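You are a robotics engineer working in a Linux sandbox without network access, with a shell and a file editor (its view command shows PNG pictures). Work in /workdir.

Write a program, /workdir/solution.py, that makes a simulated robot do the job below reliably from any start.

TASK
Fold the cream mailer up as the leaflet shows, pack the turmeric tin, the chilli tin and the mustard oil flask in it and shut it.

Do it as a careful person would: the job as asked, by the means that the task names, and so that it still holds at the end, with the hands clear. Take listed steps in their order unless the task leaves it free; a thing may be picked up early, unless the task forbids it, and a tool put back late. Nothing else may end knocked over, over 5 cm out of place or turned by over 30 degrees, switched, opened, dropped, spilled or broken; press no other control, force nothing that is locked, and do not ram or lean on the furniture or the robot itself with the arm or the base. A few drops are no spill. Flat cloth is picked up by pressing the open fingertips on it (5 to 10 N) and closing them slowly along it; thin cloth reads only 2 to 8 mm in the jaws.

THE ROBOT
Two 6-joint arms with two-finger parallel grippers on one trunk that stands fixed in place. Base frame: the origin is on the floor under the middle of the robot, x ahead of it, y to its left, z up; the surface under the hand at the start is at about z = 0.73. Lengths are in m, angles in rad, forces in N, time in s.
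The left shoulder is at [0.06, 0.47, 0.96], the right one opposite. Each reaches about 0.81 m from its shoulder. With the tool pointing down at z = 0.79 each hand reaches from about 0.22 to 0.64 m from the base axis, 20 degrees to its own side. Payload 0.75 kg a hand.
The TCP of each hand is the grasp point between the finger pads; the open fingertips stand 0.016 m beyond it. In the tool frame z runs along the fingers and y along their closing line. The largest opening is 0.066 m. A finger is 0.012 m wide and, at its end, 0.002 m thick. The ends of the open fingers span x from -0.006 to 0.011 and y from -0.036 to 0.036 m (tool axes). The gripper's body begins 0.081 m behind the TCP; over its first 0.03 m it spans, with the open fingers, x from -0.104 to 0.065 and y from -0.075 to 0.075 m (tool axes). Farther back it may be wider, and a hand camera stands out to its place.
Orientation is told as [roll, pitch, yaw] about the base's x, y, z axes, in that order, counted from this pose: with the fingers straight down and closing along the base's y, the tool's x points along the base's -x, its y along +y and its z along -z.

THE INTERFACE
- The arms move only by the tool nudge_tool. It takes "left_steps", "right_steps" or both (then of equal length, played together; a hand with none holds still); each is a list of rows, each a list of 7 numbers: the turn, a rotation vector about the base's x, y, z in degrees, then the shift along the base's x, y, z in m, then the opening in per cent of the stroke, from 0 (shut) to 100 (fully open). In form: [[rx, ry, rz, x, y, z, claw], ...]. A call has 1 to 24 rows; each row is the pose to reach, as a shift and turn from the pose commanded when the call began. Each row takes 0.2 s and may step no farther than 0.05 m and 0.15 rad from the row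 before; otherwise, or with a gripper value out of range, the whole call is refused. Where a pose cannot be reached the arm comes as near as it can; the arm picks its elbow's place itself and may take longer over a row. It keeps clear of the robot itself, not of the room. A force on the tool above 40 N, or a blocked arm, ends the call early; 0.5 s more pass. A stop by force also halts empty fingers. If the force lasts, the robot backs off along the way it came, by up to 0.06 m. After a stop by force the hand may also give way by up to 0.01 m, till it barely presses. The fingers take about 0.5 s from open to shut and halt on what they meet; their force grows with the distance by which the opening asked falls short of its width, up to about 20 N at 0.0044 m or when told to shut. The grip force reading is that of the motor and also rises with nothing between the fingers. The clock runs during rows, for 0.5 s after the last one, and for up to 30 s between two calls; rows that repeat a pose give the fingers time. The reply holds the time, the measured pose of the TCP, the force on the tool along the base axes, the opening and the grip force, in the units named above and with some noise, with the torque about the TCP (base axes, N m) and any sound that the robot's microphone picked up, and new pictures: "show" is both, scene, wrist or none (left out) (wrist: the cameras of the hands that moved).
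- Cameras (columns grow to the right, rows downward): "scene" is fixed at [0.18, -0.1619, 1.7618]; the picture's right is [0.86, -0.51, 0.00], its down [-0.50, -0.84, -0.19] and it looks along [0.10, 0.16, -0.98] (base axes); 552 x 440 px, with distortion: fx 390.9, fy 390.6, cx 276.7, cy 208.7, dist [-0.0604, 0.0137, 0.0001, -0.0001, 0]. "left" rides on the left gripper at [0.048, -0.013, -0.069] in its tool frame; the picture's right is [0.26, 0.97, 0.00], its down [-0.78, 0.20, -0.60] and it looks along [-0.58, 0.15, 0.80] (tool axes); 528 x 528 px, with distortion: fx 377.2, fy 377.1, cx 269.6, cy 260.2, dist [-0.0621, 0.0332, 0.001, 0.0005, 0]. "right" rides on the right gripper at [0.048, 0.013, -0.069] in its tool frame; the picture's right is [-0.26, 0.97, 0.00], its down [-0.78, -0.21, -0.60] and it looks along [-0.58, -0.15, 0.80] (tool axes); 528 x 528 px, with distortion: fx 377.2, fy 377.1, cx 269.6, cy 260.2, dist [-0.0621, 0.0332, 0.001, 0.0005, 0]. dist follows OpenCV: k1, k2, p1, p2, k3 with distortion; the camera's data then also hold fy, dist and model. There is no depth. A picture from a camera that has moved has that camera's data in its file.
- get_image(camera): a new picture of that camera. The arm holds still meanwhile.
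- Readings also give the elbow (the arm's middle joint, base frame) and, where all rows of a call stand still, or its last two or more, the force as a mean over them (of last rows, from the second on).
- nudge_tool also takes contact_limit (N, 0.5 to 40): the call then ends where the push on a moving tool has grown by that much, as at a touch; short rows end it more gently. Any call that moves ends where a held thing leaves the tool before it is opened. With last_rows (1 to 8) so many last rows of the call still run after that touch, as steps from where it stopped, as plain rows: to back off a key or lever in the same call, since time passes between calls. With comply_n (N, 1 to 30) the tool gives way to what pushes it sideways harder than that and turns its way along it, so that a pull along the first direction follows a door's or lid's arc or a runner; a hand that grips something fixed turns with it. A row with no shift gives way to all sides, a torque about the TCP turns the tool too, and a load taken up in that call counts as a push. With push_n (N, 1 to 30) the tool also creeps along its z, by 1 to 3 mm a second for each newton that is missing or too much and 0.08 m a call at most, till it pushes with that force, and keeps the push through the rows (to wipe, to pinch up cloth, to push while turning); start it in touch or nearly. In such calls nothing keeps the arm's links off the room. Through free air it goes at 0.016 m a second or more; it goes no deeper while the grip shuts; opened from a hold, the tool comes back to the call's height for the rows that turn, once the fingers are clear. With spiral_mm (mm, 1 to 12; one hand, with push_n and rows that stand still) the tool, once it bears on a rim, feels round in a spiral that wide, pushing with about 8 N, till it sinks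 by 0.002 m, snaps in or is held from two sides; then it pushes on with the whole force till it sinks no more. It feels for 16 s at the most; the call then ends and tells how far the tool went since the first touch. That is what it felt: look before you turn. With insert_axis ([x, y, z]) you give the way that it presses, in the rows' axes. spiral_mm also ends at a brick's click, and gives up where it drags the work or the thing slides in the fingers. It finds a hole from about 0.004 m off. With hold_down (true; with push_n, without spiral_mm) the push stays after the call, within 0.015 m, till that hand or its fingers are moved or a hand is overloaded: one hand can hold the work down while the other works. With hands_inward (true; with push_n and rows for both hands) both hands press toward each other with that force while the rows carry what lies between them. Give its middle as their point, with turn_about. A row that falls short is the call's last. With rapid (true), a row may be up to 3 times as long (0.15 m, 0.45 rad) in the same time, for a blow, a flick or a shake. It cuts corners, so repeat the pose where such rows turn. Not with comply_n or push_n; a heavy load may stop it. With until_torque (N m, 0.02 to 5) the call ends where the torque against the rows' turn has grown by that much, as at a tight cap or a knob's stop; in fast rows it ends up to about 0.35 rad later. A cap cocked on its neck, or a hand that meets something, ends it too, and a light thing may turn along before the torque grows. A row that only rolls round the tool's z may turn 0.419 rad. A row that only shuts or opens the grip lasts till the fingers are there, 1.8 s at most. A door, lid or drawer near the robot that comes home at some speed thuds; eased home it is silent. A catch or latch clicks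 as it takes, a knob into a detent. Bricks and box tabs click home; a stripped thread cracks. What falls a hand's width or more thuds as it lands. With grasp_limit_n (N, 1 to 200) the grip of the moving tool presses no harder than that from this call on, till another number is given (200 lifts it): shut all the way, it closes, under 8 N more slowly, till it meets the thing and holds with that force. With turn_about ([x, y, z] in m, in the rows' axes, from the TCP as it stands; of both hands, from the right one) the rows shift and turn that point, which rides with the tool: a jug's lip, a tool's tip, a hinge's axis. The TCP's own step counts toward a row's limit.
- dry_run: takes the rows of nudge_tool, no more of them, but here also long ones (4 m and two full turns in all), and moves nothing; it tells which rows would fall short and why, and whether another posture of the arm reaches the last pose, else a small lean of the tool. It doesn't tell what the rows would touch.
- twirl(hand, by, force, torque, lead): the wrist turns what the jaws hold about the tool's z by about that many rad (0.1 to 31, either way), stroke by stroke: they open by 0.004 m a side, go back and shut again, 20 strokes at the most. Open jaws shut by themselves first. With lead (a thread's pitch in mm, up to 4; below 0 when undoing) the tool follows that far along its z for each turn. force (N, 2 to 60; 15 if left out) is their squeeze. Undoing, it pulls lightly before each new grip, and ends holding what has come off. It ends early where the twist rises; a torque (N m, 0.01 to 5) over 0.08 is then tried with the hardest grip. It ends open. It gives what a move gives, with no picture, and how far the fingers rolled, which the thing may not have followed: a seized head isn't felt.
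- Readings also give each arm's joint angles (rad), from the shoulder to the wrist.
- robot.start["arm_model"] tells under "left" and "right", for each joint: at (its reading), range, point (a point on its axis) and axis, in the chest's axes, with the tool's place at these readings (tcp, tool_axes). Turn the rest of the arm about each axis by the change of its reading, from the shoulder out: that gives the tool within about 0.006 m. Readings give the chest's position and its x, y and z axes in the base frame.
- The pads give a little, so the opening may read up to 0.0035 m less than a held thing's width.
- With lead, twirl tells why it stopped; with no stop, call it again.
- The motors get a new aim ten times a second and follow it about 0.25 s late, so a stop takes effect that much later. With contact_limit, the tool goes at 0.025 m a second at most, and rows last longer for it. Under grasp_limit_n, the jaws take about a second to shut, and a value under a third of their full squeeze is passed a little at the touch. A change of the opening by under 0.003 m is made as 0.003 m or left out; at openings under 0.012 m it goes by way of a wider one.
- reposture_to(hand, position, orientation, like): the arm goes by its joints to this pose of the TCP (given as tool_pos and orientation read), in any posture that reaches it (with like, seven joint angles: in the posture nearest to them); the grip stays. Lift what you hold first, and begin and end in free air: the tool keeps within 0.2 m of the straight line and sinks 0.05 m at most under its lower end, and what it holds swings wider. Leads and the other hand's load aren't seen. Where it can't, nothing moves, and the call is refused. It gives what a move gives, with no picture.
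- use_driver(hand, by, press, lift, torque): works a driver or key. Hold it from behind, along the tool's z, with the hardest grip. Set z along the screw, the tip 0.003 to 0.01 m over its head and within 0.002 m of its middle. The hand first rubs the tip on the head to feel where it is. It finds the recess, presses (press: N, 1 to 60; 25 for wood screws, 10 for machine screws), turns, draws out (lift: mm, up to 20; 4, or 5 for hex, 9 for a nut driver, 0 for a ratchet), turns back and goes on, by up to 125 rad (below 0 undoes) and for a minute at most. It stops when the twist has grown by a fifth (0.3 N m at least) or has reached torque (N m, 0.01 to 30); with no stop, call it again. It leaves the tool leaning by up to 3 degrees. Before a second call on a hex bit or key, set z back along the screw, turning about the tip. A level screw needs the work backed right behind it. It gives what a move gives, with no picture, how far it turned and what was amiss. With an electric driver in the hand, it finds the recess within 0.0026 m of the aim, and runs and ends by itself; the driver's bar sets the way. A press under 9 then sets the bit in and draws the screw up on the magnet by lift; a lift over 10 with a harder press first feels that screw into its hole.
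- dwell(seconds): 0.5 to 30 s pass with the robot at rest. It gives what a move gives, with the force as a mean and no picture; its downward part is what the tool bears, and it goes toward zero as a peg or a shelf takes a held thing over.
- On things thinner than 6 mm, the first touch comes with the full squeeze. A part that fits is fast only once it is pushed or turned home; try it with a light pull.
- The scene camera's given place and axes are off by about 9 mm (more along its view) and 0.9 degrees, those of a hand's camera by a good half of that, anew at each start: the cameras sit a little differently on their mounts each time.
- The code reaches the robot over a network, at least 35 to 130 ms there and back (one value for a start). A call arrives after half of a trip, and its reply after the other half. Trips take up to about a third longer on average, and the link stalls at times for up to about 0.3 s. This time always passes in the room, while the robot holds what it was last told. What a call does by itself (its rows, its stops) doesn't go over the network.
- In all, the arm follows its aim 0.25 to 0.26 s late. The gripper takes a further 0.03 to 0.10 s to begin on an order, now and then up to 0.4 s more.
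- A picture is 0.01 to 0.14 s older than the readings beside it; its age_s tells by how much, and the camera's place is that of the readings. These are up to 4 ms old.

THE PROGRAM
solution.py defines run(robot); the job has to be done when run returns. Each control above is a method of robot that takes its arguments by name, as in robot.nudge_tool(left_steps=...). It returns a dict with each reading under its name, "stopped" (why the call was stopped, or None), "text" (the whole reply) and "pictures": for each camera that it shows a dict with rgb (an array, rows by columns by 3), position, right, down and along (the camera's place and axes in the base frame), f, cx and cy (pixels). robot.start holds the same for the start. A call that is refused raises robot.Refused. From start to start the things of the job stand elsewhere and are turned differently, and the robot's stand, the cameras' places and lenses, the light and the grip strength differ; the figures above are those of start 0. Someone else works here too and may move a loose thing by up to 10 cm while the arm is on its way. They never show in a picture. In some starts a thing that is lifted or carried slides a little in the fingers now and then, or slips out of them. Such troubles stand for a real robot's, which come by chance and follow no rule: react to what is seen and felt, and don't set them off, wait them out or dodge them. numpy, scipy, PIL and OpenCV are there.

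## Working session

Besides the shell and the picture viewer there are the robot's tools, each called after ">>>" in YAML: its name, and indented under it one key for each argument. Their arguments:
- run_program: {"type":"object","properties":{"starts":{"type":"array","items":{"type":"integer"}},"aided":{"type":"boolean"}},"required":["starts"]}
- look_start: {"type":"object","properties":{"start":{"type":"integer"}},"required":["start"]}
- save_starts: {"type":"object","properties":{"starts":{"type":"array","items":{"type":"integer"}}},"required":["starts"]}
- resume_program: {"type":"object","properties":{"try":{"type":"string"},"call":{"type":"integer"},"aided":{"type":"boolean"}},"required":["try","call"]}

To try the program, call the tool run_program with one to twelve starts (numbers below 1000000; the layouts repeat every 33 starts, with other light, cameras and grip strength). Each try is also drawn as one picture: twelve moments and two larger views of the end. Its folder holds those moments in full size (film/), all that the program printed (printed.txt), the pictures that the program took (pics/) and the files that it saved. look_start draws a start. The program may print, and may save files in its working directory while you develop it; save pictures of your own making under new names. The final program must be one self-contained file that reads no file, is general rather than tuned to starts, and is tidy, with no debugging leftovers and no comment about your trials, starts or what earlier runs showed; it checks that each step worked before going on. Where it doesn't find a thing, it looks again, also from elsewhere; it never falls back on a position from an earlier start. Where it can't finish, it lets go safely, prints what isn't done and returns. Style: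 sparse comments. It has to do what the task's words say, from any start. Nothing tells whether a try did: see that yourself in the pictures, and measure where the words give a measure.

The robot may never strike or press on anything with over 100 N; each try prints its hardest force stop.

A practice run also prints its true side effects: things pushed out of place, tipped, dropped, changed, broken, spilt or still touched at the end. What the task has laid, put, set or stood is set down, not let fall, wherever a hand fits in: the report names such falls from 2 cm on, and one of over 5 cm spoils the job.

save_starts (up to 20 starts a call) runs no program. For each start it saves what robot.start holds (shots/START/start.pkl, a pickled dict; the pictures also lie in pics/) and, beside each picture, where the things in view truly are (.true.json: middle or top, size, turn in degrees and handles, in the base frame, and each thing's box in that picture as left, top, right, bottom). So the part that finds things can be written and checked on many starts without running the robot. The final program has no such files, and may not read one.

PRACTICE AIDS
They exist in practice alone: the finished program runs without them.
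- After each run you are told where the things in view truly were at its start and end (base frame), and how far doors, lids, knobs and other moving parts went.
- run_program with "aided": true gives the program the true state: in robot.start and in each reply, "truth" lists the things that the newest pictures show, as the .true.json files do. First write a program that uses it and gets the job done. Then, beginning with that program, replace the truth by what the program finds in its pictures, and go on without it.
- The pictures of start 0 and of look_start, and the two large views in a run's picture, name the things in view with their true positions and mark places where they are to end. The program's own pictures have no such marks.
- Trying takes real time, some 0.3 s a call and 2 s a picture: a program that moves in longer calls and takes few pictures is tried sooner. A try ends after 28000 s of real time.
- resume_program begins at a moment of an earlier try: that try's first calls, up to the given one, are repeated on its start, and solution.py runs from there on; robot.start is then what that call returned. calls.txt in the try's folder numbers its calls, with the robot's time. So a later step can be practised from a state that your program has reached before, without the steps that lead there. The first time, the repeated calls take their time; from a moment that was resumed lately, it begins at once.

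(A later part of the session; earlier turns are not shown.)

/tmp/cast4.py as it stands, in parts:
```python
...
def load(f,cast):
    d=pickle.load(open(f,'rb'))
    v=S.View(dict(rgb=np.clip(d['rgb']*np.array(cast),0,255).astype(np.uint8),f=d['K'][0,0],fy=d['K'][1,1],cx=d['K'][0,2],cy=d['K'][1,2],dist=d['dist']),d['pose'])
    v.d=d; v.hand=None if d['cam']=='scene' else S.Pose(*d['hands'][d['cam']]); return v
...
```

View /tmp/ends.png

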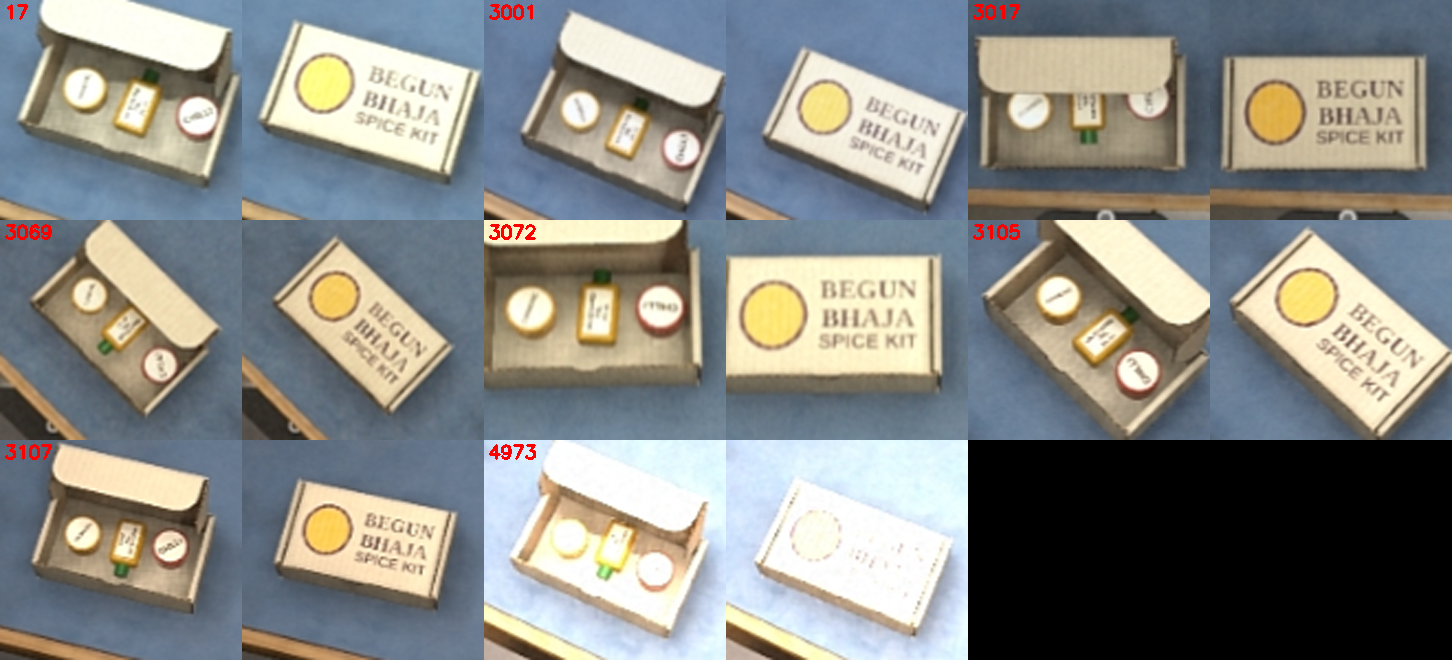

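```bash
cd /workdir; cat > /tmp/seq.py <<'E'
import sys,glob,json,numpy as np,cv2
rows=[]
for d in sys.argv[1:]:
    d='/workdir/runs/'+d
    sc=sorted(glob.glob(d+'/pics/*_scene.png'),key=lambda f:int(f.split('/')[-1].split('_')[0]))
    j=json.load(open(sc[0][:-4]+'.json')); t=[]
    for f in sc[1:]:
        X=np.array([.38,-.03,.77])-j['position']; z=X@j['along']; u=j['cx']+j['f']*(X@j['right'])/z; v=j['cy']+j['f']*(X@j['down'])/z
        im=cv2.getRectSubPix(cv2.imread(f),(200,170),(float(u),float(v)))
        cv2.putText(im,d.split('start')[1]+' '+f.split('/')[-1].split('_')[0],(4,14),0,.45,(0,0,255),1); t.append(im)
    while len(t)%9: t.append(t[0]*0)
    rows+=[np.hstack(t[i:i+9]) for i in range(0,len(t),9)]
cv2.imwrite('/tmp/m.png',np.vstack(rows))
E
python3 /tmp/seq.py 090_start3069 090_start3072
```

```text
(no output)
```

View /tmp/m.png

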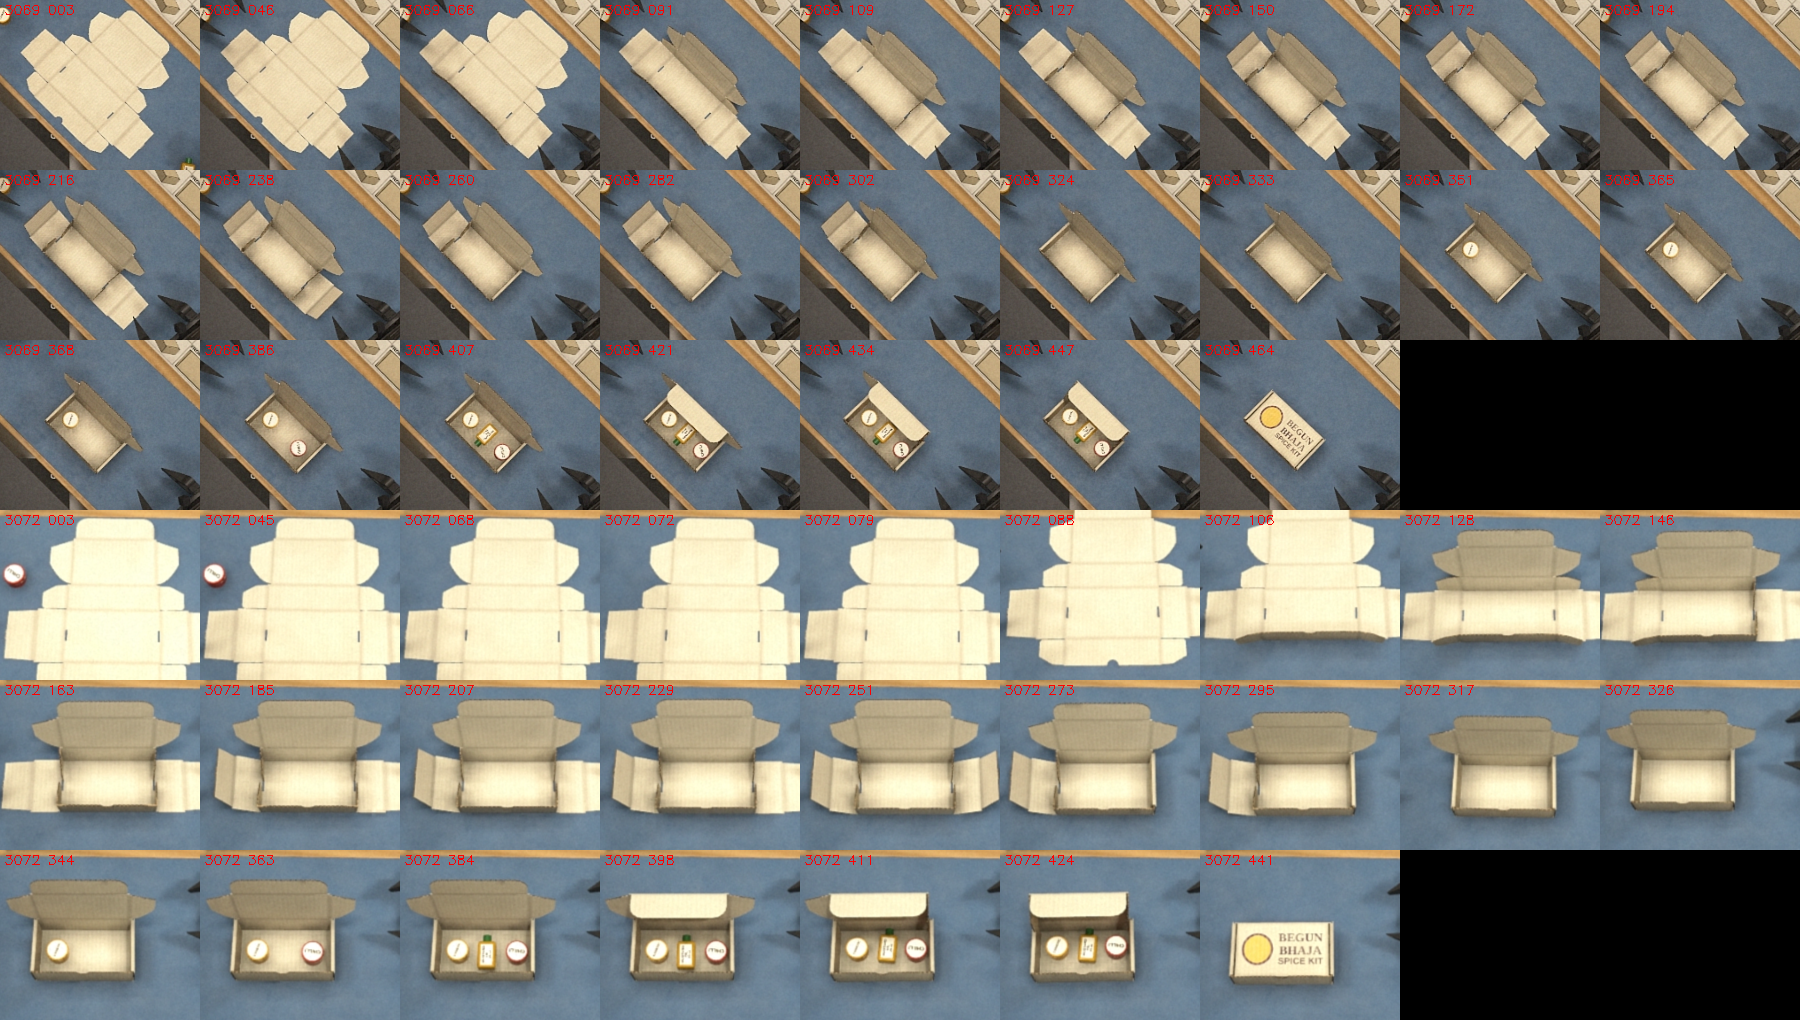

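```bash
cd /workdir; cat > /tmp/steps.py <<'E'
import glob,sys,re
for d in sorted(sum([glob.glob(f'/workdir/runs/{p}_*') for p in sys.argv[1:]],[])):
    L=[l.split() for l in open(d+'/calls.txt') if re.match(r'\d+ ',l)]
    segs=[];cur=[];i=0;t0=0
    while i<len(L):
        if [x[3] for x in L[i:i+3]]==['get_image']*3:
            segs.append((len(cur),round(float(L[i][1])-t0),sum(x[3]=='dwell' for x in cur),sum(x[3]=='get_image' for x in cur))); t0=float(L[i+2][1]); cur=[]; i+=3
        else: cur.append(L[i]); i+=1
    print(d.split('/')[-1][:3],d.split('start')[1].rjust(4),' '.join(f"{n}{'d'*w}{'i' if g else ''}/{t}" for n,t,w,g in segs[1:]))
E
python3 /tmp/steps.py 084 085 090
```

```text
084 2001 12d/35 16dd/53 12dd/41 12dd/44 17/46 17/47 16/46 16/47 6/20 14i/42 16i/50 16i/51 11d/34 10d/33 10d/33 14/42
084 3003 12d/35 16dd/50 12dd/39 12dd/39 17/45 17/46 17/49 17/48 14i/44 15i/47 17i/54 11d/35 10d/32 10d/33 14/40
084 3013 15i/37 6i/22 15i/37 6i/23 12d/34 16dd/49 12dd/39 12dd/38 17/45 17/47 18/49 17/48 15/45 15i/46 15i/45 15i/43 11d/34 10d/32 10d/32 14/40
084 3042 12d/35 16dd/50 12dd/43 12dd/40 17/45 17/46 17/47 16/46 18/51 15i/46 16i/48 15i/44 11d/34 11d/33 10d/33 14/40
084 3053 12d/35 15dd/51 12dd/41 12dd/40 17/45 17/48 16/48 15/46 6/18 14i/42 13i/40 16i/52 15i/46 11d/34 10d/33 10d/33 14/41
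084 3055 12d/35 15dd/49 12dd/39 12dd/38 17/45 17/47 18/49 18/49 14/44 6/17 14i/41 15i/46 14i/42 11d/34 10d/33 10d/33 14/40
084 3083 12d/33 16dd/51 12dd/40 12dd/39 17/43 13/41 17/48 17/47 17/49 6/20 14i/42 16i/52 16i/48 11d/34 10d/32 10d/32 14/40
084 3112 15i/38 6i/23 15i/39 6i/23 12d/35 16dd/52 12dd/40 12dd/39 17/46 17/47 17/48 16/48 14/46 15i/46 11i/34 15i/46 15i/44 11d/34 10d/33 10d/34 14/40
085 4952 15i/36 12d/33 16dd/51 12dd/43 12dd/37 17/43 17/44 17/45 17/46 15/45 6/19 14i/42 16i/50 15i/45 11d/34 10d/32 10d/33 14/40
085 4955 12d/34 16dd/50 12dd/39 12dd/38 17/43 17/46 17/48 16/45 14/42 6/18 11i/31 18i/48 17i/52 16i/46 11d/34 10d/32 10d/32 14/39
085 4960 15i/37 6i/23 15i/37 12d/34 16dd/50 12dd/38 12dd/38 17/44 17/46 17/46 18/50 18/50 18/51 15i/45 9i/31 15i/44 15i/43 11d/34 11d/34 10d/32 14/40
085 4964 12d/33 16dd/51 12dd/43 12dd/42 17/43 17/45 17/47 13/41 15/44 6/19 14i/41 13i/40 6/17 16i/40 6/16 15i/45 16i/47 11d/34 10d/32 10d/33 14/40
085 4972 15i/37 6i/22 15i/37 5/14 1/2 5/12 12d/34 6/16 15dd/49 6/17 12dd/37 12dd/40 17/45 17/48 15/45 16/47 15i/47 15i/45 14i/41 11d/34 10d/33 10d/33 14/41
085 4973 
085 4974 12d/34 16dd/51 12dd/39 12dd/43 17/44 17/47 17/48 17/50 13/42 14i/44 16i/49 16i/47 11d/35 10d/33 10d/33 14/41
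085 4976 12d/35 16dd/51 12dd/39 12dd/39 17/46 17/48 17/50 18/52 16/48 18/52 14/43 6/18 14i/43 12i/37 18i/51 16i/51 11d/35 10d/33 10d/33 14/40
085 4978 6i/23 15i/37 6i/22 12d/34 16dd/51 12dd/39 12dd/38 17/46 17/47 17/48 17/47 16/48 15/47 6/18 15i/44 15i/46 15i/43 11d/35 10d/33 10d/33 14/40
085 4979 16i/42 5/12 12d/34 15dd/49 12dd/38 12dd/42 17/45 20/51 18/50 16/46 6/18 15i/43 15i/44 15i/44 11d/34 10d/32 10d/33 14/40
085 4981 12d/34 16dd/49 12dd/38 12dd/38 17/43 17/46 18/51 14/42 14i/42 15i/45 15i/45 11d/34 10d/32 10d/32 14/39
085 4982 12d/34 16dd/50 12dd/39 12dd/38 17/45 17/46 18/50 17/48 14/43 15i/46 16i/50 16i/50 11d/35 10d/32 10d/33 14/41
090   17 12d/34 15dd/50 12dd/39 12dd/40 17/45 17/47 17/49 17/46 18/51 13/42 6/17 14i/41 16i/50 15i/46 11d/35 10d/33 10d/34 14/41
090 3001 6i/23 12d/35 16dd/50 12dd/40 12dd/39 17/46 17/48 17/47 17/50 18/51 14i/44 15i/46 11i/35 15i/45 11d/35 10d/34 10d/34 14/41
090 3017 12d/34 16dd/52 12dd/40 12dd/39 17/45 17/48 17/48 17/48 15/44 17/49 6/19 14i/42 16i/53 16i/49 11d/35 11d/34 10d/34 14/42
090 3069 12d/34 16dd/51 12dd/39 12dd/43 17/45 17/46 17/47 17/47 17/47 18/51 18/49 16/48 18/52 6/18 14i/41 11i/34 18i/49 17i/54 11d/35 10d/33 10d/34 14/42
090 3072 15i/37 6i/22 5/13 12d/34 15dd/49 12dd/38 12dd/39 17/45 17/47 17/47 17/47 18/49 18/49 18/50 6/18 14i/42 15i/44 17i/55 11d/34 10d/32 10d/33 14/41
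090 3105 15i/38 5/13 12d/35 15dd/50 12dd/39 12dd/44 17/46 17/49 15/46 14/44 6/18 14i/42 15i/45 17i/54 11d/35 10d/33 10d/33 14/41
090 3107 6i/22 9i/25 12d/33 16dd/50 12dd/44 12dd/44 17/44 17/46 17/47 21/51 16/45 17/50 6/19 14i/41 17i/53 16i/47 11d/34 10d/32 10d/33 14/41
090 4973 12d/34 16dd/50 12dd/38 12dd/39 17/45 17/48 18/51 18/49 14i/44 11i/35 18i/52 16i/49 11d/34 10d/33 10d/33 14/40
```

```bash
cd /workdir; ls -t dev | head -60; cat dev/mk.sh; ls *.md dev/*.md 2>/dev/null; ls runs | cut -c1-3 | uniq -c | tail -32 | tr '\n' ' '
```

```text
good_090.py
b_cal.py
a_core.py
good_084.py
good_076.py
e17.py
h_main.py
g_lid.py
e_items.py
good_074.py
ends.py
unused.py
clean.sh
f_steps.py
reg.py
d_see.py
full.py
e16.py
e15.py
mock.py
z_dev.py
e13.py
old_shut.py
e14.py
tt.sh
e12.py
e11.py
it.py
c_box.py
vt.py
e10.py
sm.sh
lib.py
sets.py
e9.py
tr.sh
geo.py
layouts.pkl
e7.py
e8.py
e5.py
stiff.py
e6.py
mk.sh
e4.py
fit4.py
e3.py
fit3.py
fit2.py
fit1.py
vis0.py
e2.py
base0.py
kin0.py
mont.py
cd /workdir; cat dev/[a-h]_*.py dev/z_dev.py dev/$1.py > solution.py; python3 -m py_compile solution.py
      1 049       1 050       1 051       2 052       1 053       2 054       4 055       1 056       4 057       1 058       1 059       1 060       1 061       1 062       1 063       1 064       1 065       1 066       4 067       1 068       1 069       4 070       1 071       8 072      10 073      12 074       8 075      12 076      11 077       8 084      12 085       8 090 
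```

```bash
cd /workdir; cat dev/z_dev.py dev/full.py dev/e17.py; ls runs/075_* | head -30; head -c 2500 runs/075_*/printed.txt | head -80
```

```text
# ================================================================ development only
import pickle, os, sys, time, traceback
np.set_printoptions(precision=2, suppress=True, linewidth=170)
class Proxy:
    def __init__(s, robot): s._r = robot; s.start = robot.start; s.Refused = robot.Refused; s.n = 0; s.truth = {}; s.log = []
    def __getattr__(s, name):
        f = getattr(s._r, name)
        def call(**kw):
            r = f(**kw); s.n += 1
            for t in r.get('truth') or []: s.truth[t['name'].replace('cream mailer ', '')] = dict(t, n=s.n)
            odd = [l for l in r['text'].split('\n') if not re.match(r'(left_|right_|chest|t:|left joints|right joints|taken)', l)]
            if odd: print('  NOTE', s.n, name, odd)
            return r
        return call
def angles(bot, cams=('scene',), tag=''):
    p = bot.robot; n0 = p.n
    for c in cams: snap(bot, c)
    T = {k: v for k, v in p.truth.items() if v['n'] > n0}
    short = lambda k: ''.join(w[0] for w in k.split()).upper()
    print(tag, f'[{p.n}]', 'box', *([T['cream mailer'][k] for k in ('centre', 'yaw', 'tilt')] if 'cream mailer' in T else []), {short(k): v['now'] for k, v in sorted(T.items()) if 'now' in v and abs(v['now']) > .5})
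def snap(bot, cam):
    return bot.look(cam)
_look = Robot.look
def _logged_look(self, camera):
    v = _look(self, camera)
    if isinstance(self.robot, Proxy):
        os.makedirs('views', exist_ok=True)
        pickle.dump(dict(cam=camera, rgb=v.rgb, K=v.K, dist=v.dist, pose=v.pose, hands={h: (*a.pose(), a.gap) for h, a in self.arms.items()}, q={h: a.q for h, a in self.arms.items()},
                         truth={k: t for k, t in self.robot.truth.items() if t['n'] == self.robot.n}), open(f'views/{self.robot.n:03d}_{camera}.pkl', 'wb'))
    return v
Robot.look = _logged_look
def checkpoint(bot, name, **extra):
    r = bot.robot; bot.robot = None; rep = bot.reply; bot.reply = None
    state = {k: v for k, v in bot.__dict__.items() if k != 'arms'}; state['arms'] = {h: dict(a.__dict__, command=tuple(a.command[:2])) for h, a in bot.arms.items()}
    pickle.dump((state, extra, r.n), open(f'ck_{name}.pkl', 'wb')); bot.robot = r; bot.reply = rep
    print('checkpoint', name, 'at call', r.n)
def restore(robot, path):
    state, extra, n = pickle.load(open(path, 'rb'))
    bot = Robot.__new__(Robot); bot.__dict__.update(state); bot.robot = Proxy(robot); bot.robot.n = n; bot.reply = robot.start
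    for h, d in list(bot.arms.items()):
        a = Arm.__new__(Arm); a.__dict__.update(dict(goal=d.get('aim'), push=np.zeros(3), finger=0, load=np.zeros(6), anchored=True)); a.__dict__.update(d); bot.arms[h] = a; a.command = Pose(*a.command[:2], a.claw)
    return bot, extra
def tip(bot, h, f=0):
    a = bot.arms[h]; p, R = a.pose(); return p + R @ tip_point(a.gap, f)
_take = Robot.take
def _logged_take(self, reply):
    _take(self, reply)
    with open('joints.pkl', 'ab') as f:
        pickle.dump({h: (a.q, None if a.command is None else inverse(h, *a.command[:2]), a.goal, a.force, reply[h + '_ft_torque'], a.gap, reply[h + '_grip_force']) for h, a in self.arms.items()}, f)
Robot.take = _logged_take
def where(bot, box, h, f=0): return box.local(h, tip(bot, h, f * SIDE[h])).round(1)
def true_box(bot, cams=('scene',)):
    angles(bot, cams); t = bot.robot.truth['cream mailer']; return vec(1000 * t['centre'][0], 1000 * t['centre'][1], (t['yaw'] + 180) % 180 - 90)
TRACE = dict(cams=None, box=None)
def _trace(bot, what):
    if TRACE['cams'] is None: return
    box = TRACE['box']; fr = sys._getframe(2)
    if fr.f_code.co_name == 'go': fr = fr.f_back
    print(f"{fr.f_code.co_name[:10]} t{bot.reply['t']:.0f}", *[f"{h[0].upper()} {box.local(h, tip(bot, h, round(a.finger))).round(0).astype(int).tolist()} g{a.gap:.0f} F{a.force.round(0).astype(int).tolist()}".replace(', ', ',') for h, a in bot.arms.items()], end=' ')
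    angles(bot, TRACE['cams']) if TRACE['cams'] and fr.f_code.co_name != 'rest' else print(f'[{bot.robot.n}]')
_move, _wait = Robot.move, Robot.wait
def _m(self, *a, **k):
    try: _move(self, *a, **k)
    finally: _trace(self, 'move')
def _w(self, *a, **k): _wait(self, *a, **k); _trace(self, 'wait')
Robot.move, Robot.wait = _m, _w
SHORT = {'front': 'FW', 'back': 'BW', 'lid': 'L', 'tuck': 'TF', 'base': 'base'}
for _h in HANDS:
    for _a, _b in dict(FE='front ear', BE='back ear', OW='outer', WT='top', IW='inner', LW='wing').items(): SHORT[_h + ' ' + _b] = _h[0].upper() + _a
def compare(job):
    p = job.bot.robot; T = {k: v for k, v in p.truth.items() if v['n'] > p.n - 3}
    tr = {''.join(w[0] for w in k.split()).upper(): v['now'] for k, v in T.items() if 'now' in v}
    t = T.get('cream mailer'); out = [f"SEEN[{p.n}] t{job.bot.reply['t']:.0f}", '%.0f,%.0f,%.1f' % tuple(job.box.place)]
    if t: out.append('(%.0f,%.0f,%.0f,tilt%s)' % (1000 * t['centre'][0], 1000 * t['centre'][1], (t['yaw'] + 180) % 180 - 90, t['tilt']))
    for k, v in job.box.folds.items():
        w = tr.get(SHORT[k])
        if k not in job.box.locked and (abs(v) > 3 or (w and abs(w) > 2)) or (w and abs(w - v) > 3): out.append(f"{SHORT[k]}{v:.0f}" + (f"/{w:.0f}" if w is not None else ''))
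    for it in ITEMS:
        sp, t = job.spots.get(it), T.get(it.name)
        loc = lambda c: '%.0f,%.0f' % tuple(job.box.local('left', vec(*c[:2], 0))[:2])
        out.append(f"{it.name[0]}:" + (loc(sp.centre) if sp else '-') + (f"/{loc(1000 * vec(*t['centre']))}" + (f" TILT{t['tilt']}" if t['tilt'] else '') if t and (not sp or t['tilt'] or np.linalg.norm(sp.centre - 1000 * vec(*t['centre'][:2])) > 6) else ''))
    print(*out)
_survey, _attempt = Job.survey, Job.attempt
def _s(self, hoped):
    TRACE['box'] = self.box
    try: _survey(self, hoped)
    finally: compare(self)
    r = self.bot.robot; bot = self.bot
    state = {k: v for k, v in bot.__dict__.items() if k not in ('arms', 'robot', 'reply')}
    state['arms'] = {h: dict(a.__dict__, command=tuple(a.command[:2])) for h, a in bot.arms.items()}
    extra = dict(place=self.box.place, folds=self.box.folds, locked=self.box.locked, spots={it.name: tuple(sp) for it, sp in self.spots.items()},
                 job={k: v for k, v in self.__dict__.items() if k not in ('bot', 'box', 'pose', 'spots', 'packed')})
    pickle.dump((state, extra, r.n), open(f'ck_{r.n}.pkl', 'wb'))
def _a(self, step):
    print('STEP', step.name); _attempt(self, step)
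Job.survey, Job.attempt = _s, _a
def resume(robot, path, cams=()):
    bot, ex = restore(robot, '/workdir/runs/' + path); box = Box(ex['place']); box.folds.update(ex['folds']); box.locked = ex['locked']
    job = Job(bot, box, ex['job'].get('board', BLANK[:4]), 700); job.__dict__.update(ex['job']); job.spots = {it: Spot(*ex['spots'][it.name][:2]) for it in ITEMS if it.name in ex['spots']}
    job.packed = {it: (np.abs(box.local('left', vec(*sp.centre, 0))[:2]) < [34, 72]).all() for it, sp in job.spots.items()}
    TRACE.update(cams=cams, box=box); return job
_run = run
def full(robot):
    TRACE.update(cams=(), box=Box((348, -20, 0)))
    _run(Proxy(robot))
def steps(job, n=99):
    try:
        while n and (step := job.forming_step() or job.closing_step()):
            job.attempt(step); n -= 1
    except Trouble as t: print('Not done:', t)
def run(robot):
    full(robot)
    print(' ' * 2600, 'end')
def run(robot):
    seed = int(1e4 * abs(robot.start['left_tool_pos'][0] + 7 * robot.start['right_tool_pos'][1] + 31 * robot.start['left_tool_pos'][2]))
    rng = np.random.default_rng(seed); state = dict(drop=None, done=set(), stage=rng.random() < .5)
    play, pack, fetch = Robot.play, Job.pack, Job.fetch
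    def dropping(self, orders, holding):
        if not holding or state['drop'] is None: return play(self, orders, holding)
        k = max(2, int(len(orders) * state['drop'])); state['drop'] = None
        play(self, orders[:k], True); last = orders[k - 1]; (h, p), = last.items(); gap = self.arms[h].gap
        play(self, [{h: p._replace(gap=gap + 7)}] * 4, False)
        print('induced: drop at', where(self, TRACE['box'], h)); play(self, [last] * 3, False)
        for arm in self.arms.values(): arm.stand()
        raise Trouble('a move ended early: induced drop')
    def packing(self, item, spot, room):
        if item not in state['done'] and rng.random() < .6: state['drop'] = rng.uniform(.1, 1)
        state['done'].add(item)
        try: pack(self, item, spot, room)
        finally: state['drop'] = None
    def fetching(self, item):
        if item is CHILLI and state['stage']:
            state['stage'] = False
            target = vec(*[(452, 46), (514, 15), (506, 7), (440, 40), (475, 20), (535, -5)][rng.integers(6)]); print('induced: staged at', target)
            self.move_tray(WORK - [0, 105, 0]); self.survey({}); self.search(item); spot = self.spots.pop(item)
            _, g = self.plan(item, Spot(target, 0), self.room()); self.take(item, spot, self.room())
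            self.set_down(item, target, g.azimuth, g.tilt, 45); self.tries['move the tray'] -= 1; self.tries['pack the chilli tin'] -= 1
        else: fetch(self, item)
    Robot.play, Job.pack, Job.fetch = dropping, packing, fetching
    full(robot)
    print(' ' * 2600, 'end')
runs/075_start397:
calls.txt
ck_101.pkl
ck_121.pkl
ck_141.pkl
ck_159.pkl
ck_176.pkl
ck_196.pkl
ck_213.pkl
ck_222.pkl
ck_240.pkl
ck_249.pkl
ck_258.pkl
ck_276.pkl
ck_285.pkl
ck_306.pkl
ck_325.pkl
ck_339.pkl
ck_352.pkl
ck_365.pkl
ck_37.pkl
ck_382.pkl
ck_52.pkl
ck_71.pkl
ck_86.pkl
film
film.png
joints.pkl
pics
printed.txt
==> runs/075_start397/printed.txt <==
look_round t6 L [-54,153,127] g66 F[-2,2,1] R [-52,340,211] g66 F[3,2,0] [4]
look_round t10 L [21,165,124] g66 F[-3,4,1] R [-52,340,210] g66 F[2,1,-1] [6]
look_round t13 L [-21,157,91] g66 F[2,-4,0] R [-52,340,211] g66 F[3,1,0] [8]
look_round t16 L [-7,104,142] g66 F[-5,5,-2] R [-52,340,211] g66 F[2,2,0] [10]
look_round t17 L [27,95,99] g66 F[4,-4,-1] R [-52,340,211] g66 F[2,1,0] [12]
look_round t21 L [1,36,164] g66 F[3,-5,-1] R [-52,340,211] g66 F[1,2,1] [14]
look_round t23 L [-38,77,101] g66 F[0,-1,1] R [-52,341,211] g66 F[2,1,0] [16]
look_round t26 L [-50,379,212] g66 F[3,-2,0] R [-52,341,211] g66 F[1,0,-1] [18]
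look_round t29 L [-51,380,212] g66 F[4,-3,0] R [-56,147,127] g66 F[-3,-3,0] [19]
look_round t33 L [-52,380,212] g66 F[3,-1,0] R [20,160,124] g66 F[-3,-3,-1] [21]
look_round t36 L [-52,380,211] g66 F[2,-1,0] R [-22,153,90] g66 F[2,3,0] [23]
look_round t38 L [-52,381,212] g66 F[2,-1,0] R [-10,97,143] g66 F[-4,-3,-1] [25]
look_round t40 L [-53,381,212] g66 F[2,-1,-1] R [25,90,98] g66 F[4,5,-1] [27]
look_round t44 L [-53,381,212] g66 F[2,-1,0] R [1,29,164] g66 F[4,4,0] [29]
look_round t46 L [-53,381,212] g66 F[2,-1,0] R [-40,71,100] g66 F[1,0,3] [31]
look_round t49 L [-53,381,212] g66 F[2,0,-1] R [-52,339,211] g66 F[3,2,-1] [33]
rest t64 L [2,171,198] g66 F[1,0,2] R [-1,171,198] g66 F[-1,0,2] [34]
SEEN[37] t64 351,-18,0.5 (348,-20,0,tilt0) t:-11,265 c:179,292 m:57,-380/51,-372
STEP fold the front wall
fold_front t71 L [25,30,15] g0 F[-2,2,3] R [-110,19,47] g66 F[-2,-4,1] [38]
bite t72 L [23,32,5] g0 F[-2,5,33] R [-111,20,0] g66 F[0,-1,6] [39]
bite t74 L [23,33,5] g0 F[7,2,26] R [-103,20,0] g66 F[-16,-7,8] [40]
bite t75 L [23,33,5] g0 F[7,2,28] R [-95,20,29] g66 F[-12,-1,1] [41]
let_go t76 L [23,32,5] g0 F[-1,3,25] R [-113,17,13] g66 F[0,1,2] [42]
bite t78 L [24,33,6] g0 F[-2,2,26] R [-109,21,0] g66 F[-2,-3,3] [43]
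bite t79 L [23,33,5] g0 F[5,3,28] R [-101,20,0] g66 F[-9,-2,7] [44]
bite t81 L [23,33,6] g0 F[-1,3,28] R [-62,21,45] g66 F[-4,-4,0] [45]
fold_front t83 L [23,32,6] g0 F[0,1,30] R [-14,43,28] g31 F[-7,-7,8] [46]
fold_front t94 L [23,32,5] g0 F[1,2,30] R [-12,43,26] g31 F[-5,-4,4] [47]
fold_front t95 L [21,34,37] g0 F[0,0,-3] R [-65,44,83] g30 F[0,0,-2] [48]
rest t99 L [2,171,195] g65 F[3,-2,-1] R [-2,171,195] g66 F[4,1,-2] [49]
SEEN[52] t99 351,-17,0.6 (347,-18,0,tilt0) FW88/88 LFE-3/-11 RFE-3/-11 t:-11,263 c:181,290 m:57,-382/51,-374
STEP fold the back wall
crease_bac t105 L [2,170,196] g65 F[2,-2,-1] R [-51,48,33] g30 F[-2,-2,2] [53]
crea
==> runs/075_start402/printed.txt <==
look_round t6 L [-14,153,127] g66 F[-2,2,0] R [-52,340,211] g66 F[3,2,0] [4]
look_round t10 L [62,166,123] g66 F[-5,4,0] R [-52,341,211] g66 F[2,2,0] [6]
look_round t12 L [20,156,90] g66 F[5,-4,-1] R [-52,341,211] g66 F[2,2,0] [8]
look_round t15 L [34,103,142] g66 F[-6,6,-1] R [-52,341,211] g66 F[2,0,0] [10]
look_round t17 L [68,94,100] g66 F[6,-6,0] R [-52,341,211] g66 F[2,2,-1] [12]
look_round t21 L [44,35,163] g66 F[4,-5,-1] R [-52,341,211] g66 F[1,0,-1] [14]
look_round t23 L [5,76,100] g66 F[0,-2,2] R [-52,341,211] g66 F[2,1,0] [16]
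look_round t26 L [-51,381,211] g66 F[4,-2,1] R [-52,341,211] g66 F[2,1,-1] [18]
look_round t28 L [-52,382,211] g66 F[3,-2,0] R [-15,147,128] g66 F[-2,-2,0] [19]
look_round t32 L [-52,382,210] g66 F[2,-2,0] R [62,159,124] g66 F[-5,-4,0] [21]
look_round t35 L [-52,383,211] g66 F[2,-1,-1] R [20,151,90] g66 F[4,2,-1] [23]
look_round t37 L [-53,383,210] g66 F[2,-1,-1] R [35,97,142] g66 F[-5,-5,0] [25]
look_round t39 L [-53,383,210] g66 F[2,-1,-1] R [69,88,99] g66 F[4,5,-1] [27]
look_round t43 L [-53,383,211] g66 F[2,-1,-1] R [43,31,163] g66 F[4,4,0] [29]
look_round t45 L [-53,383,211] g66 F[2,-2,-1] R [3,71,100] g66 F[1,0,1] [31]
look_round t48 L [-53,383,211] g66 F[1,0,0] R [-51,340,212] g66 F[4,1,-1] [33]
rest t62 L [0,170,199] g66 F[1,0,2] R [0,171,199] g66 F[1,0,2] [34]
SEEN[37] t62 400,-21,0.1 (398,-20,0,tilt0) t:85,256 c:191,274 m:43,-280
STEP fold the front wall
fold_front t68 L [26,30,15] g0 F[-4,3,2] R [-109,21,47] g66 F[-3,-5,1] [38]
bite t69 L [24,32,5] g0 F[-4,9,34] R [-110,22,0] g66 F[0,2,1] [39]
bite t71 L [24,32,5] g0 F[8,0,28] R [-102,23,0] g66 F[-16,-7,5] [40]
bite t72 L [24,32,5] g0 F[7,0,26] R [-94,23,27] g66 F[-12,-2,1] [41]
let_go t74 L [24,32,5] g0 F[-2,3,28] R [-112,19,12] g66 F[1,0,2] [42]
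bite t75 L [24,32,5] g0 F[-2,4,29] R [-109,23,0] g66 F[-3,-4,5] [43]
bite t76 L [24,33,5] g0 F[6,1,26] R [-100,22,0] g66 F[-7,-1,11] [44]
bite t78 L [24,32,5] g0 F[0,1,27] R [-62,22,44] g66 F[-4,-4,1] [45]
fold_front t80 L [24,32,5] g0 F[1,2,30] R [-15,44,26] g31 F[-8,-8,7] [46]
fold_front t90 L [24,32,5] g0 F[1,3,30] R [-14,43,25] g31 F[-5,-5,4] [47]
fold_front t92 L [21,32,37] g0 F[0,0,-2] R [-66,43,85] g30 F[-1,-1,-2] [48]
rest t96 L [-1,172,196] g66 F[4,-3,-1] R [2,170,198] g66 F[3,2,-1] [49]
SEEN[52] t96 399,-20,0.2 (396,-18,0,tilt0) FW87/87 LFE-3/-8 RFE-3/-8 t:86,254 c:193,272 m:44,-282
STEP fold the back wall
crease_bac t102 L [0,171,196] g66 F[2,-2,-2] R [-55,48,30] g30 F[-2,-2,2] [53]
crease_bac t103 L [0,171,1
==> runs/075_start403/printed.txt <==
look_round t6 L [-3,175,126] g66 F[-3,2,0] R [-52,340,211] g66 F[3,2,2] [4]
look_round t10 L [70,186,125] g66 F[-3,2,1] R [-52,340,211] g66 F[3,1,0] [6]
look_round t13 L [30,179,90] g66 F[3,-3,-2] R [-52,340,211] g66 F[2,0,-2] [8]
look_round t16 L [44,126,143] g66 F[-5,4,-1] R [-52,340,211] g66 F[2,1,0] [10]
look_round t18 L [78,116,98] g66 F[5,-5,-1] R [-52,340,211] g66 F[2,2,-1] [12]
look_round t21 L [51,57,164] g66 F[4,-4,0] R [-52,340,211] g66 F[2,1,0] [14]
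look_round t24 L [12,99,99] g66 F[0,0,1] R [-52,340,211] g66 F[2,1,0] [16]
```

```bash
cd /workdir; for d in runs/07[35]_*; do echo -n "${d##*/}: "; grep -E "^STEP (raise|roll)|NOTE.*click" $d/printed.txt | sed -E 's/STEP raise the (.).*/U\1/; s/STEP roll the (.).*/R\1/; s/.*NOTE.*/*/' | tr '\n' ' '; echo; done; grep -n -A16 "STEP roll the right" runs/075_start397/printed.txt | cut -c1-190 | head -60
```

```text
073_start204: Ul Ur Rr * Rl Rl * 
073_start214: Ul Ur Rr * Rl * 
073_start215: Ul Ur Rr * Rl * 
073_start216: Ul Ur Rr * Rl * 
073_start217: Ul Ur Rr * Rl * 
073_start218: Ul Ur Rr * Rl * 
073_start219: Ul Ur Rr Rr * Rl Rl * 
073_start221: Ul Ur Rr * Rl * 
073_start222: Ul Ul Ur Rr * Rl * 
073_start223: Ul Ul Ur Rr * Rl * 
075_start397: Ul Ur Rr * Rl * 
075_start402: Ul Ur Ur Rr * Rl Rl * 
075_start403: Ul Ur Ur Rr Rr * Rl * 
075_start404: Ul Ur Rr Rr * Rl * 
075_start405: Ul Ur Rr * Rl * 
075_start408: Ul Ur Ur Ur Rr * Rl * 
075_start409: Ul Ur Rr * Rl * 
075_start411: Ul Ur Rr * Rl * 
107:STEP roll the right side
108-roll_side t340 L [-30,43,3] g0 F[-1,2,20] R [-21,184,58] g66 F[1,0,2] [144]
109-roll_side t342 L [-29,43,3] g0 F[0,2,20] R [-20,92,80] g66 F[-3,-4,0] [145]
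110-roll_side t343 L [-30,43,3] g0 F[-1,0,21] R [-21,48,41] g48 F[-1,-4,2] [146]
111-roll_side t344 L [-29,43,3] g0 F[0,0,21] R [-21,62,14] g30 F[-3,-4,1] [147]
112-roll_side t346 L [-29,43,3] g0 F[-1,1,20] R [-21,69,10] g23 F[-3,-3,2] [148]
113-roll_side t347 L [-29,43,3] g0 F[0,1,19] R [-21,86,8] g5 F[3,6,-2] [149]
114-roll_side t349 L [-29,43,3] g0 F[0,2,18] R [-20,86,7] g5 F[3,5,20] [150]
115-roll_side t351 L [-29,42,3] g0 F[0,0,16] R [-20,87,7] g5 F[4,7,19] [151]
116-  NOTE 152 nudge_tool ['heard: click']
117-roll_side t353 L [-29,42,3] g0 F[0,1,17] R [-20,87,7] g5 F[6,6,20] [152]
118-roll_side t354 L [-29,42,3] g0 F[-1,1,20] R [-23,80,7] g25 F[1,0,-3] [153]
119-roll_side t356 L [-28,41,110] g0 F[0,1,-2] R [-20,76,108] g25 F[0,0,-2] [154]
120-rest t365 L [2,171,196] g64 F[2,0,-2] R [-1,170,196] g64 F[3,2,-2] [156]
121-SEEN[159] t365 337,-11,1.2 (334,-13,1,tilt0) LFE90/90 LBE95/95 LOW26/25 LWT11/36 LIW29/6 t:5,259 c:198,283 m:66,-388/60,-380
122-STEP roll the left side
123-roll_side t386 L [-21,184,57] g64 F[1,0,2] R [-30,44,3] g0 F[-3,-4,24] [162]
```

```bash
cd /workdir; for d in 075_start408 075_start402 075_start403 073_start222; do echo == $d; awk '/^STEP raise/{p=1} /^STEP roll/{p=0} p' runs/$d/printed.txt | grep -E "STEP|SEEN|bite|let_go" | sed -E 's/ (t|c|m):[^ ]*//g' | cut -c1-130; done
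```

```text
== 075_start408
STEP raise the left side
bite t338 L [-25,203,0] g66 F[-2,3,6] R [-30,43,3] g0 F[-2,-4,18] [150]
bite t339 L [-24,198,0] g66 F[-5,16,7] R [-30,44,2] g0 F[-4,-12,19] [151]
bite t341 L [-25,180,45] g66 F[0,1,-3] R [-30,43,3] g0 F[-3,-9,22] [152]
let_go t342 L [-21,209,17] g66 F[1,0,2] R [-30,43,3] g0 F[-1,-2,22] [153]
bite t343 L [-24,206,0] g66 F[-3,5,7] R [-30,43,3] g0 F[0,-2,20] [154]
bite t344 L [-23,198,0] g66 F[-2,7,8] R [-30,43,3] g0 F[-2,-4,20] [155]
bite t346 L [-25,120,97] g66 F[-4,5,0] R [-30,43,2] g0 F[0,-1,17] [156]
SEEN[166] t364 339,-15,-0.7 (337,-14,0,tilt0) FW85 BW83 LFE91/91 LBE94/94 LLW3/1 LOW32/31 LWT26/33 LIW10/6 RFE90/90 RBE95/95
STEP raise the right side
bite t385 L [-30,44,3] g0 F[-3,6,17] R [-24,204,0] g66 F[1,0,4] [170]
bite t386 L [-30,44,3] g0 F[-3,11,17] R [-25,196,1] g66 F[-3,-9,6] [171]
bite t387 L [-30,44,3] g0 F[-1,9,17] R [-26,180,45] g66 F[-1,0,-3] [172]
let_go t389 L [-30,43,3] g0 F[-2,4,18] R [-23,210,17] g66 F[1,0,2] [173]
bite t390 L [-30,43,3] g0 F[-2,3,17] R [-24,205,0] g66 F[-3,-3,5] [174]
bite t391 L [-29,44,3] g0 F[-2,6,17] R [-24,198,0] g66 F[-2,-6,5] [175]
bite t393 L [-30,43,3] g0 F[-1,2,19] R [-24,121,96] g66 F[-3,-4,0] [176]
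SEEN[186] t410 338,-13,-0.6 (336,-13,0,tilt0) FW85 BW82 LFE90/91 LBE94/94 LLW3/1 LOW32/30 LWT26/33 LIW10/5 RFE90/90 RBE95/95 RIW-4
STEP raise the right side
bite t431 L [-29,44,3] g0 F[-2,4,16] R [-23,203,0] g66 F[1,-1,14] [190]
bite t433 L [-29,44,3] g0 F[-2,9,20] R [-23,196,0] g66 F[-4,-10,7] [191]
bite t434 L [-29,44,3] g0 F[0,8,18] R [-26,180,42] g66 F[0,-1,-3] [192]
let_go t435 L [-29,43,3] g0 F[-2,3,18] R [-23,210,16] g66 F[0,2,1] [193]
bite t436 L [-29,44,3] g0 F[-1,1,16] R [-26,205,0] g66 F[-3,-5,7] [194]
bite t437 L [-29,43,3] g0 F[0,5,22] R [-24,198,0] g66 F[-3,-6,9] [195]
bite t439 L [-29,43,3] g0 F[-2,3,15] R [-25,121,93] g66 F[-2,-4,0] [196]
SEEN[206] t456 337,-12,-0.6 (335,-12,0,tilt0) FW85 BW82 LFE90/91 LBE94 LOW32/30 LWT26/33 LIW10/5 RFE90/90 RBE94/95 ROW3 RWT-2/2
STEP raise the right side
bite t478 L [-30,43,3] g0 F[-2,3,20] R [-24,203,0] g66 F[-1,-2,9] [210]
bite t480 L [-30,43,3] g0 F[-1,9,23] R [-24,196,0] g66 F[-2,-13,5] [211]
bite t481 L [-30,43,3] g0 F[-2,8,21] R [-25,182,45] g66 F[0,-1,-3] [212]
let_go t482 L [-30,43,3] g0 F[0,1,18] R [-22,208,16] g66 F[0,1,2] [213]
bite t483 L [-30,43,3] g0 F[1,0,17] R [-25,204,0] g66 F[-4,-7,9] [214]
bite t485 L [-30,43,3] g0 F[-1,4,14] R [-23,197,0] g66 F[-2,-6,10] [215]
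bite t487 L [-30,43,3] g0 F[0,-1,18] R [-24,121,95] g66 F[-3,-5,0] [216]
SEEN[226] t504 336,-10,-0.6 (334,-10,0,tilt0) FW85 BW82 LFE91/91 LBE94/94 LOW31/30 LWT26/33 LIW10/5 RFE90 RBE95/95 ROW29/28 RWT23/
== 075_start402
STEP raise the left side
bite t248 L [-25,203,0] g66 F[1,0,4] R [-31,44,3] g0 F[-1,-3,19] [105]
bite t249 L [-24,198,0] g66 F[-5,13,6] R [-31,44,3] g0 F[-3,-11,20] [106]
bite t250 L [-25,181,45] g66 F[0,2,-2] R [-31,44,3] g0 F[-4,-8,18] [107]
let_go t252 L [-22,208,18] g66 F[0,-1,1] R [-31,44,3] g0 F[0,-2,21] [108]
bite t253 L [-24,206,1] g66 F[-3,4,2] R [-31,44,3] g0 F[-1,-3,21] [109]
bite t254 L [-25,197,0] g66 F[-3,7,3] R [-31,44,3] g0 F[-4,-6,16] [110]
bite t256 L [-24,122,96] g66 F[-2,6,0] R [-31,44,3] g0 F[-1,-2,15] [111]
SEEN[121] t273 338,-18,-1.0 (336,-16,-1,tilt0) FW83 BW83 LFE89/90 LBE96/97 LOW31/28 LWT8/38 LIW35/6 RFE90/90 RBE93/94
STEP raise the right side
bite t294 L [-30,43,3] g0 F[-4,8,21] R [-24,204,1] g64 F[0,1,1] [125]
bite t296 L [-30,43,3] g0 F[-4,13,21] R [-24,197,1] g65 F[-4,-10,4] [126]
bite t297 L [-30,43,3] g0 F[-4,11,21] R [-25,180,46] g64 F[-1,-1,-2] [127]
let_go t298 L [-30,43,3] g0 F[-4,7,18] R [-23,210,17] g64 F[2,1,2] [128]
bite t299 L [-30,43,3] g0 F[-5,7,18] R [-25,205,0] g64 F[-3,-4,5] [129]
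bite t300 L [-30,43,3] g0 F[-1,4,19] R [-25,197,0] g64 F[-4,-8,6] [130]
bite t302 L [-30,43,3] g0 F[-1,1,21] R [-24,120,96] g64 F[-3,-4,0] [131]
SEEN[141] t320 337,-16,-1.0 (335,-15,-1,tilt0) FW83 BW82 LFE89/90 LBE96/97 LOW30/28 LWT8/38 LIW35/6 RFE90/90 RBE93/94 ROW3 RIW-4/1
STEP raise the right side
bite t341 L [-29,44,3] g0 F[-1,5,19] R [-25,204,0] g66 F[0,0,5] [145]
bite t342 L [-30,44,3] g0 F[-1,10,19] R [-24,197,0] g66 F[-2,-10,6] [146]
bite t344 L [-30,43,3] g0 F[0,10,19] R [-24,183,46] g66 F[-1,-2,-2] [147]
let_go t345 L [-29,44,3] g0 F[0,1,19] R [-23,209,19] g66 F[0,1,1] [148]
bite t346 L [-30,43,3] g0 F[1,0,18] R [-26,205,0] g66 F[-2,-2,1] [149]
bite t347 L [-30,43,3] g0 F[-3,8,17] R [-25,197,0] g66 F[-2,-4,2] [150]
bite t349 L [-30,43,3] g0 F[1,2,20] R [-23,121,95] g66 F[-2,-4,1] [151]
SEEN[161] t366 335,-15,-1.1 (333,-13,-1,tilt0) FW83 BW82 LFE89/90 LBE96/97 LOW29/28 LWT9/38 LIW36/6 RFE90 RBE93 ROW30/29 RWT16/30 
== 075_start403
STEP raise the left side
bite t253 L [-25,206,1] g66 F[0,0,8] R [-30,44,3] g0 F[-1,-3,20] [105]
bite t255 L [-24,198,1] g66 F[-3,12,7] R [-30,43,3] g0 F[-4,-11,23] [106]
bite t256 L [-25,180,45] g66 F[0,1,-2] R [-30,43,4] g0 F[-2,-11,21] [107]
let_go t257 L [-24,209,16] g66 F[0,0,1] R [-30,43,3] g0 F[-4,-5,19] [108]
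bite t258 L [-24,205,1] g66 F[-2,5,9] R [-30,43,3] g0 F[0,-5,17] [109]
bite t260 L [-23,198,1] g66 F[-2,8,8] R [-30,43,4] g0 F[-1,-4,18] [110]
bite t262 L [-24,120,96] g66 F[-2,4,1] R [-30,43,3] g0 F[-1,-2,18] [111]
SEEN[121] t280 340,-14,-0.7 (338,-14,-1,tilt0) FW85 BW83 LFE89/90 LBE94/94 LOW30/28 LWT30/35 LIW6/5 RFE90/90 RBE95/95
STEP raise the right side
bite t301 L [-29,43,3] g0 F[-2,4,19] R [-25,205,0] g66 F[0,-2,7] [125]
bite t302 L [-29,43,3] g0 F[-1,8,20] R [-24,197,0] g66 F[-7,-13,9] [126]
bite t304 L [-29,43,4] g0 F[-1,7,21] R [-26,181,45] g66 F[-1,0,-2] [127]
let_go t305 L [-29,43,4] g0 F[1,0,20] R [-22,209,16] g66 F[1,1,1] [128]
bite t306 L [-29,43,4] g0 F[0,1,14] R [-23,205,1] g66 F[-2,-6,10] [129]
bite t307 L [-29,43,4] g0 F[-1,4,16] R [-22,198,0] g66 F[-2,-5,11] [130]
bite t310 L [-29,43,4] g0 F[-1,1,17] R [-23,119,94] g66 F[-2,-4,-1] [131]
SEEN[141] t327 339,-13,-0.6 (337,-13,-1,tilt0) FW85 BW82 LFE90/90 LBE94/94 LOW29/28 LWT32/35 LIW8/5 RFE89 RBE94/95 ROW5 RWT1/8
STEP raise the right side
bite t349 L [-30,43,4] g0 F[-3,8,17] R [-25,205,0] g66 F[-2,-1,8] [145]
bite t350 L [-30,43,4] g0 F[-3,8,22] R [-24,197,0] g66 F[-2,-5,5] [146]
bite t352 L [-30,43,4] g0 F[-2,2,18] R [-24,122,95] g66 F[-2,-5,0] [147]
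SEEN[157] t370 338,-12,-0.6 (337,-12,-1,tilt0) FW85 BW82 LFE90/90 LBE94/94 LOW29/28 LWT32/35 LIW8/5 RFE90 RBE95 ROW25/28 RWT9/33 R
== 073_start222
STEP raise the left side
bite t235 L [-25,205,0] g66 F[1,1,5] R [-31,44,3] g0 F[-3,-5,21] [105]
bite t237 L [-25,198,1] g66 F[-3,10,4] R [-30,44,3] g0 F[-4,-9,20] [106]
bite t238 L [-26,182,45] g66 F[-1,0,-3] R [-30,43,3] g0 F[-3,-7,19] [107]
let_go t239 L [-23,209,18] g66 F[1,-1,2] R [-30,43,3] g0 F[0,1,20] [108]
bite t240 L [-25,205,0] g66 F[-2,3,6] R [-30,44,3] g0 F[0,0,18] [109]
bite t242 L [-24,198,1] g66 F[-2,6,3] R [-30,43,3] g0 F[-2,-6,18] [110]
bite t243 L [-24,120,94] g66 F[-3,4,1] R [-30,43,3] g0 F[-2,-2,17] [111]
SEEN[121] t260 338,-16,-0.4 (342,-14,0,tilt0) FW83 BW83 LFE89/90 LBE95/95 LOW8 LWT-6/9 LIW10/1 RFE89/90 RBE93/93
STEP raise the left side
bite t281 L [-24,203,7] g66 F[0,0,2] R [-31,43,3] g0 F[-2,-4,19] [125]
bite t282 L [-23,195,9] g66 F[-3,6,1] R [-30,43,3] g0 F[-3,-6,21] [126]
bite t284 L [-24,122,95] g66 F[-2,5,0] R [-31,43,3] g0 F[-2,-4,22] [127]
SEEN[137] t301 337,-17,-0.4 (341,-15,0,tilt0) FW83 BW82 LFE90/90 LBE95/95 LOW30/28 LWT26/35 LIW10/4 RFE89/90 RBE93/93
STEP raise the right side
bite t322 L [-29,43,3] g0 F[-3,3,21] R [-26,206,0] g66 F[-2,-3,6] [141]
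bite t324 L [-29,43,3] g0 F[-2,8,22] R [-24,198,0] g66 F[-4,-11,5] [142]
bite t325 L [-29,43,3] g0 F[-2,6,22] R [-24,185,45] g66 F[0,-3,-2] [143]
let_go t327 L [-30,43,3] g0 F[-1,2,16] R [-23,211,18] g66 F[1,0,2] [144]
bite t328 L [-30,43,3] g0 F[-1,2,16] R [-25,206,0] g66 F[-3,-3,3] [145]
bite t329 L [-30,42,3] g0 F[0,2,16] R [-24,198,0] g66 F[-2,-4,4] [146]
bite t331 L [-30,43,3] g0 F[-1,1,18] R [-24,122,93] g66 F[-3,-4,0] [147]
SEEN[157] t349 336,-15,-0.4 (340,-13,0,tilt0) FW83 BW82 LFE90/90 LBE95/95 LOW29/28 LWT26/35 LIW10/4 RFE89 RBE93 ROW26/26 RWT31/34 
```

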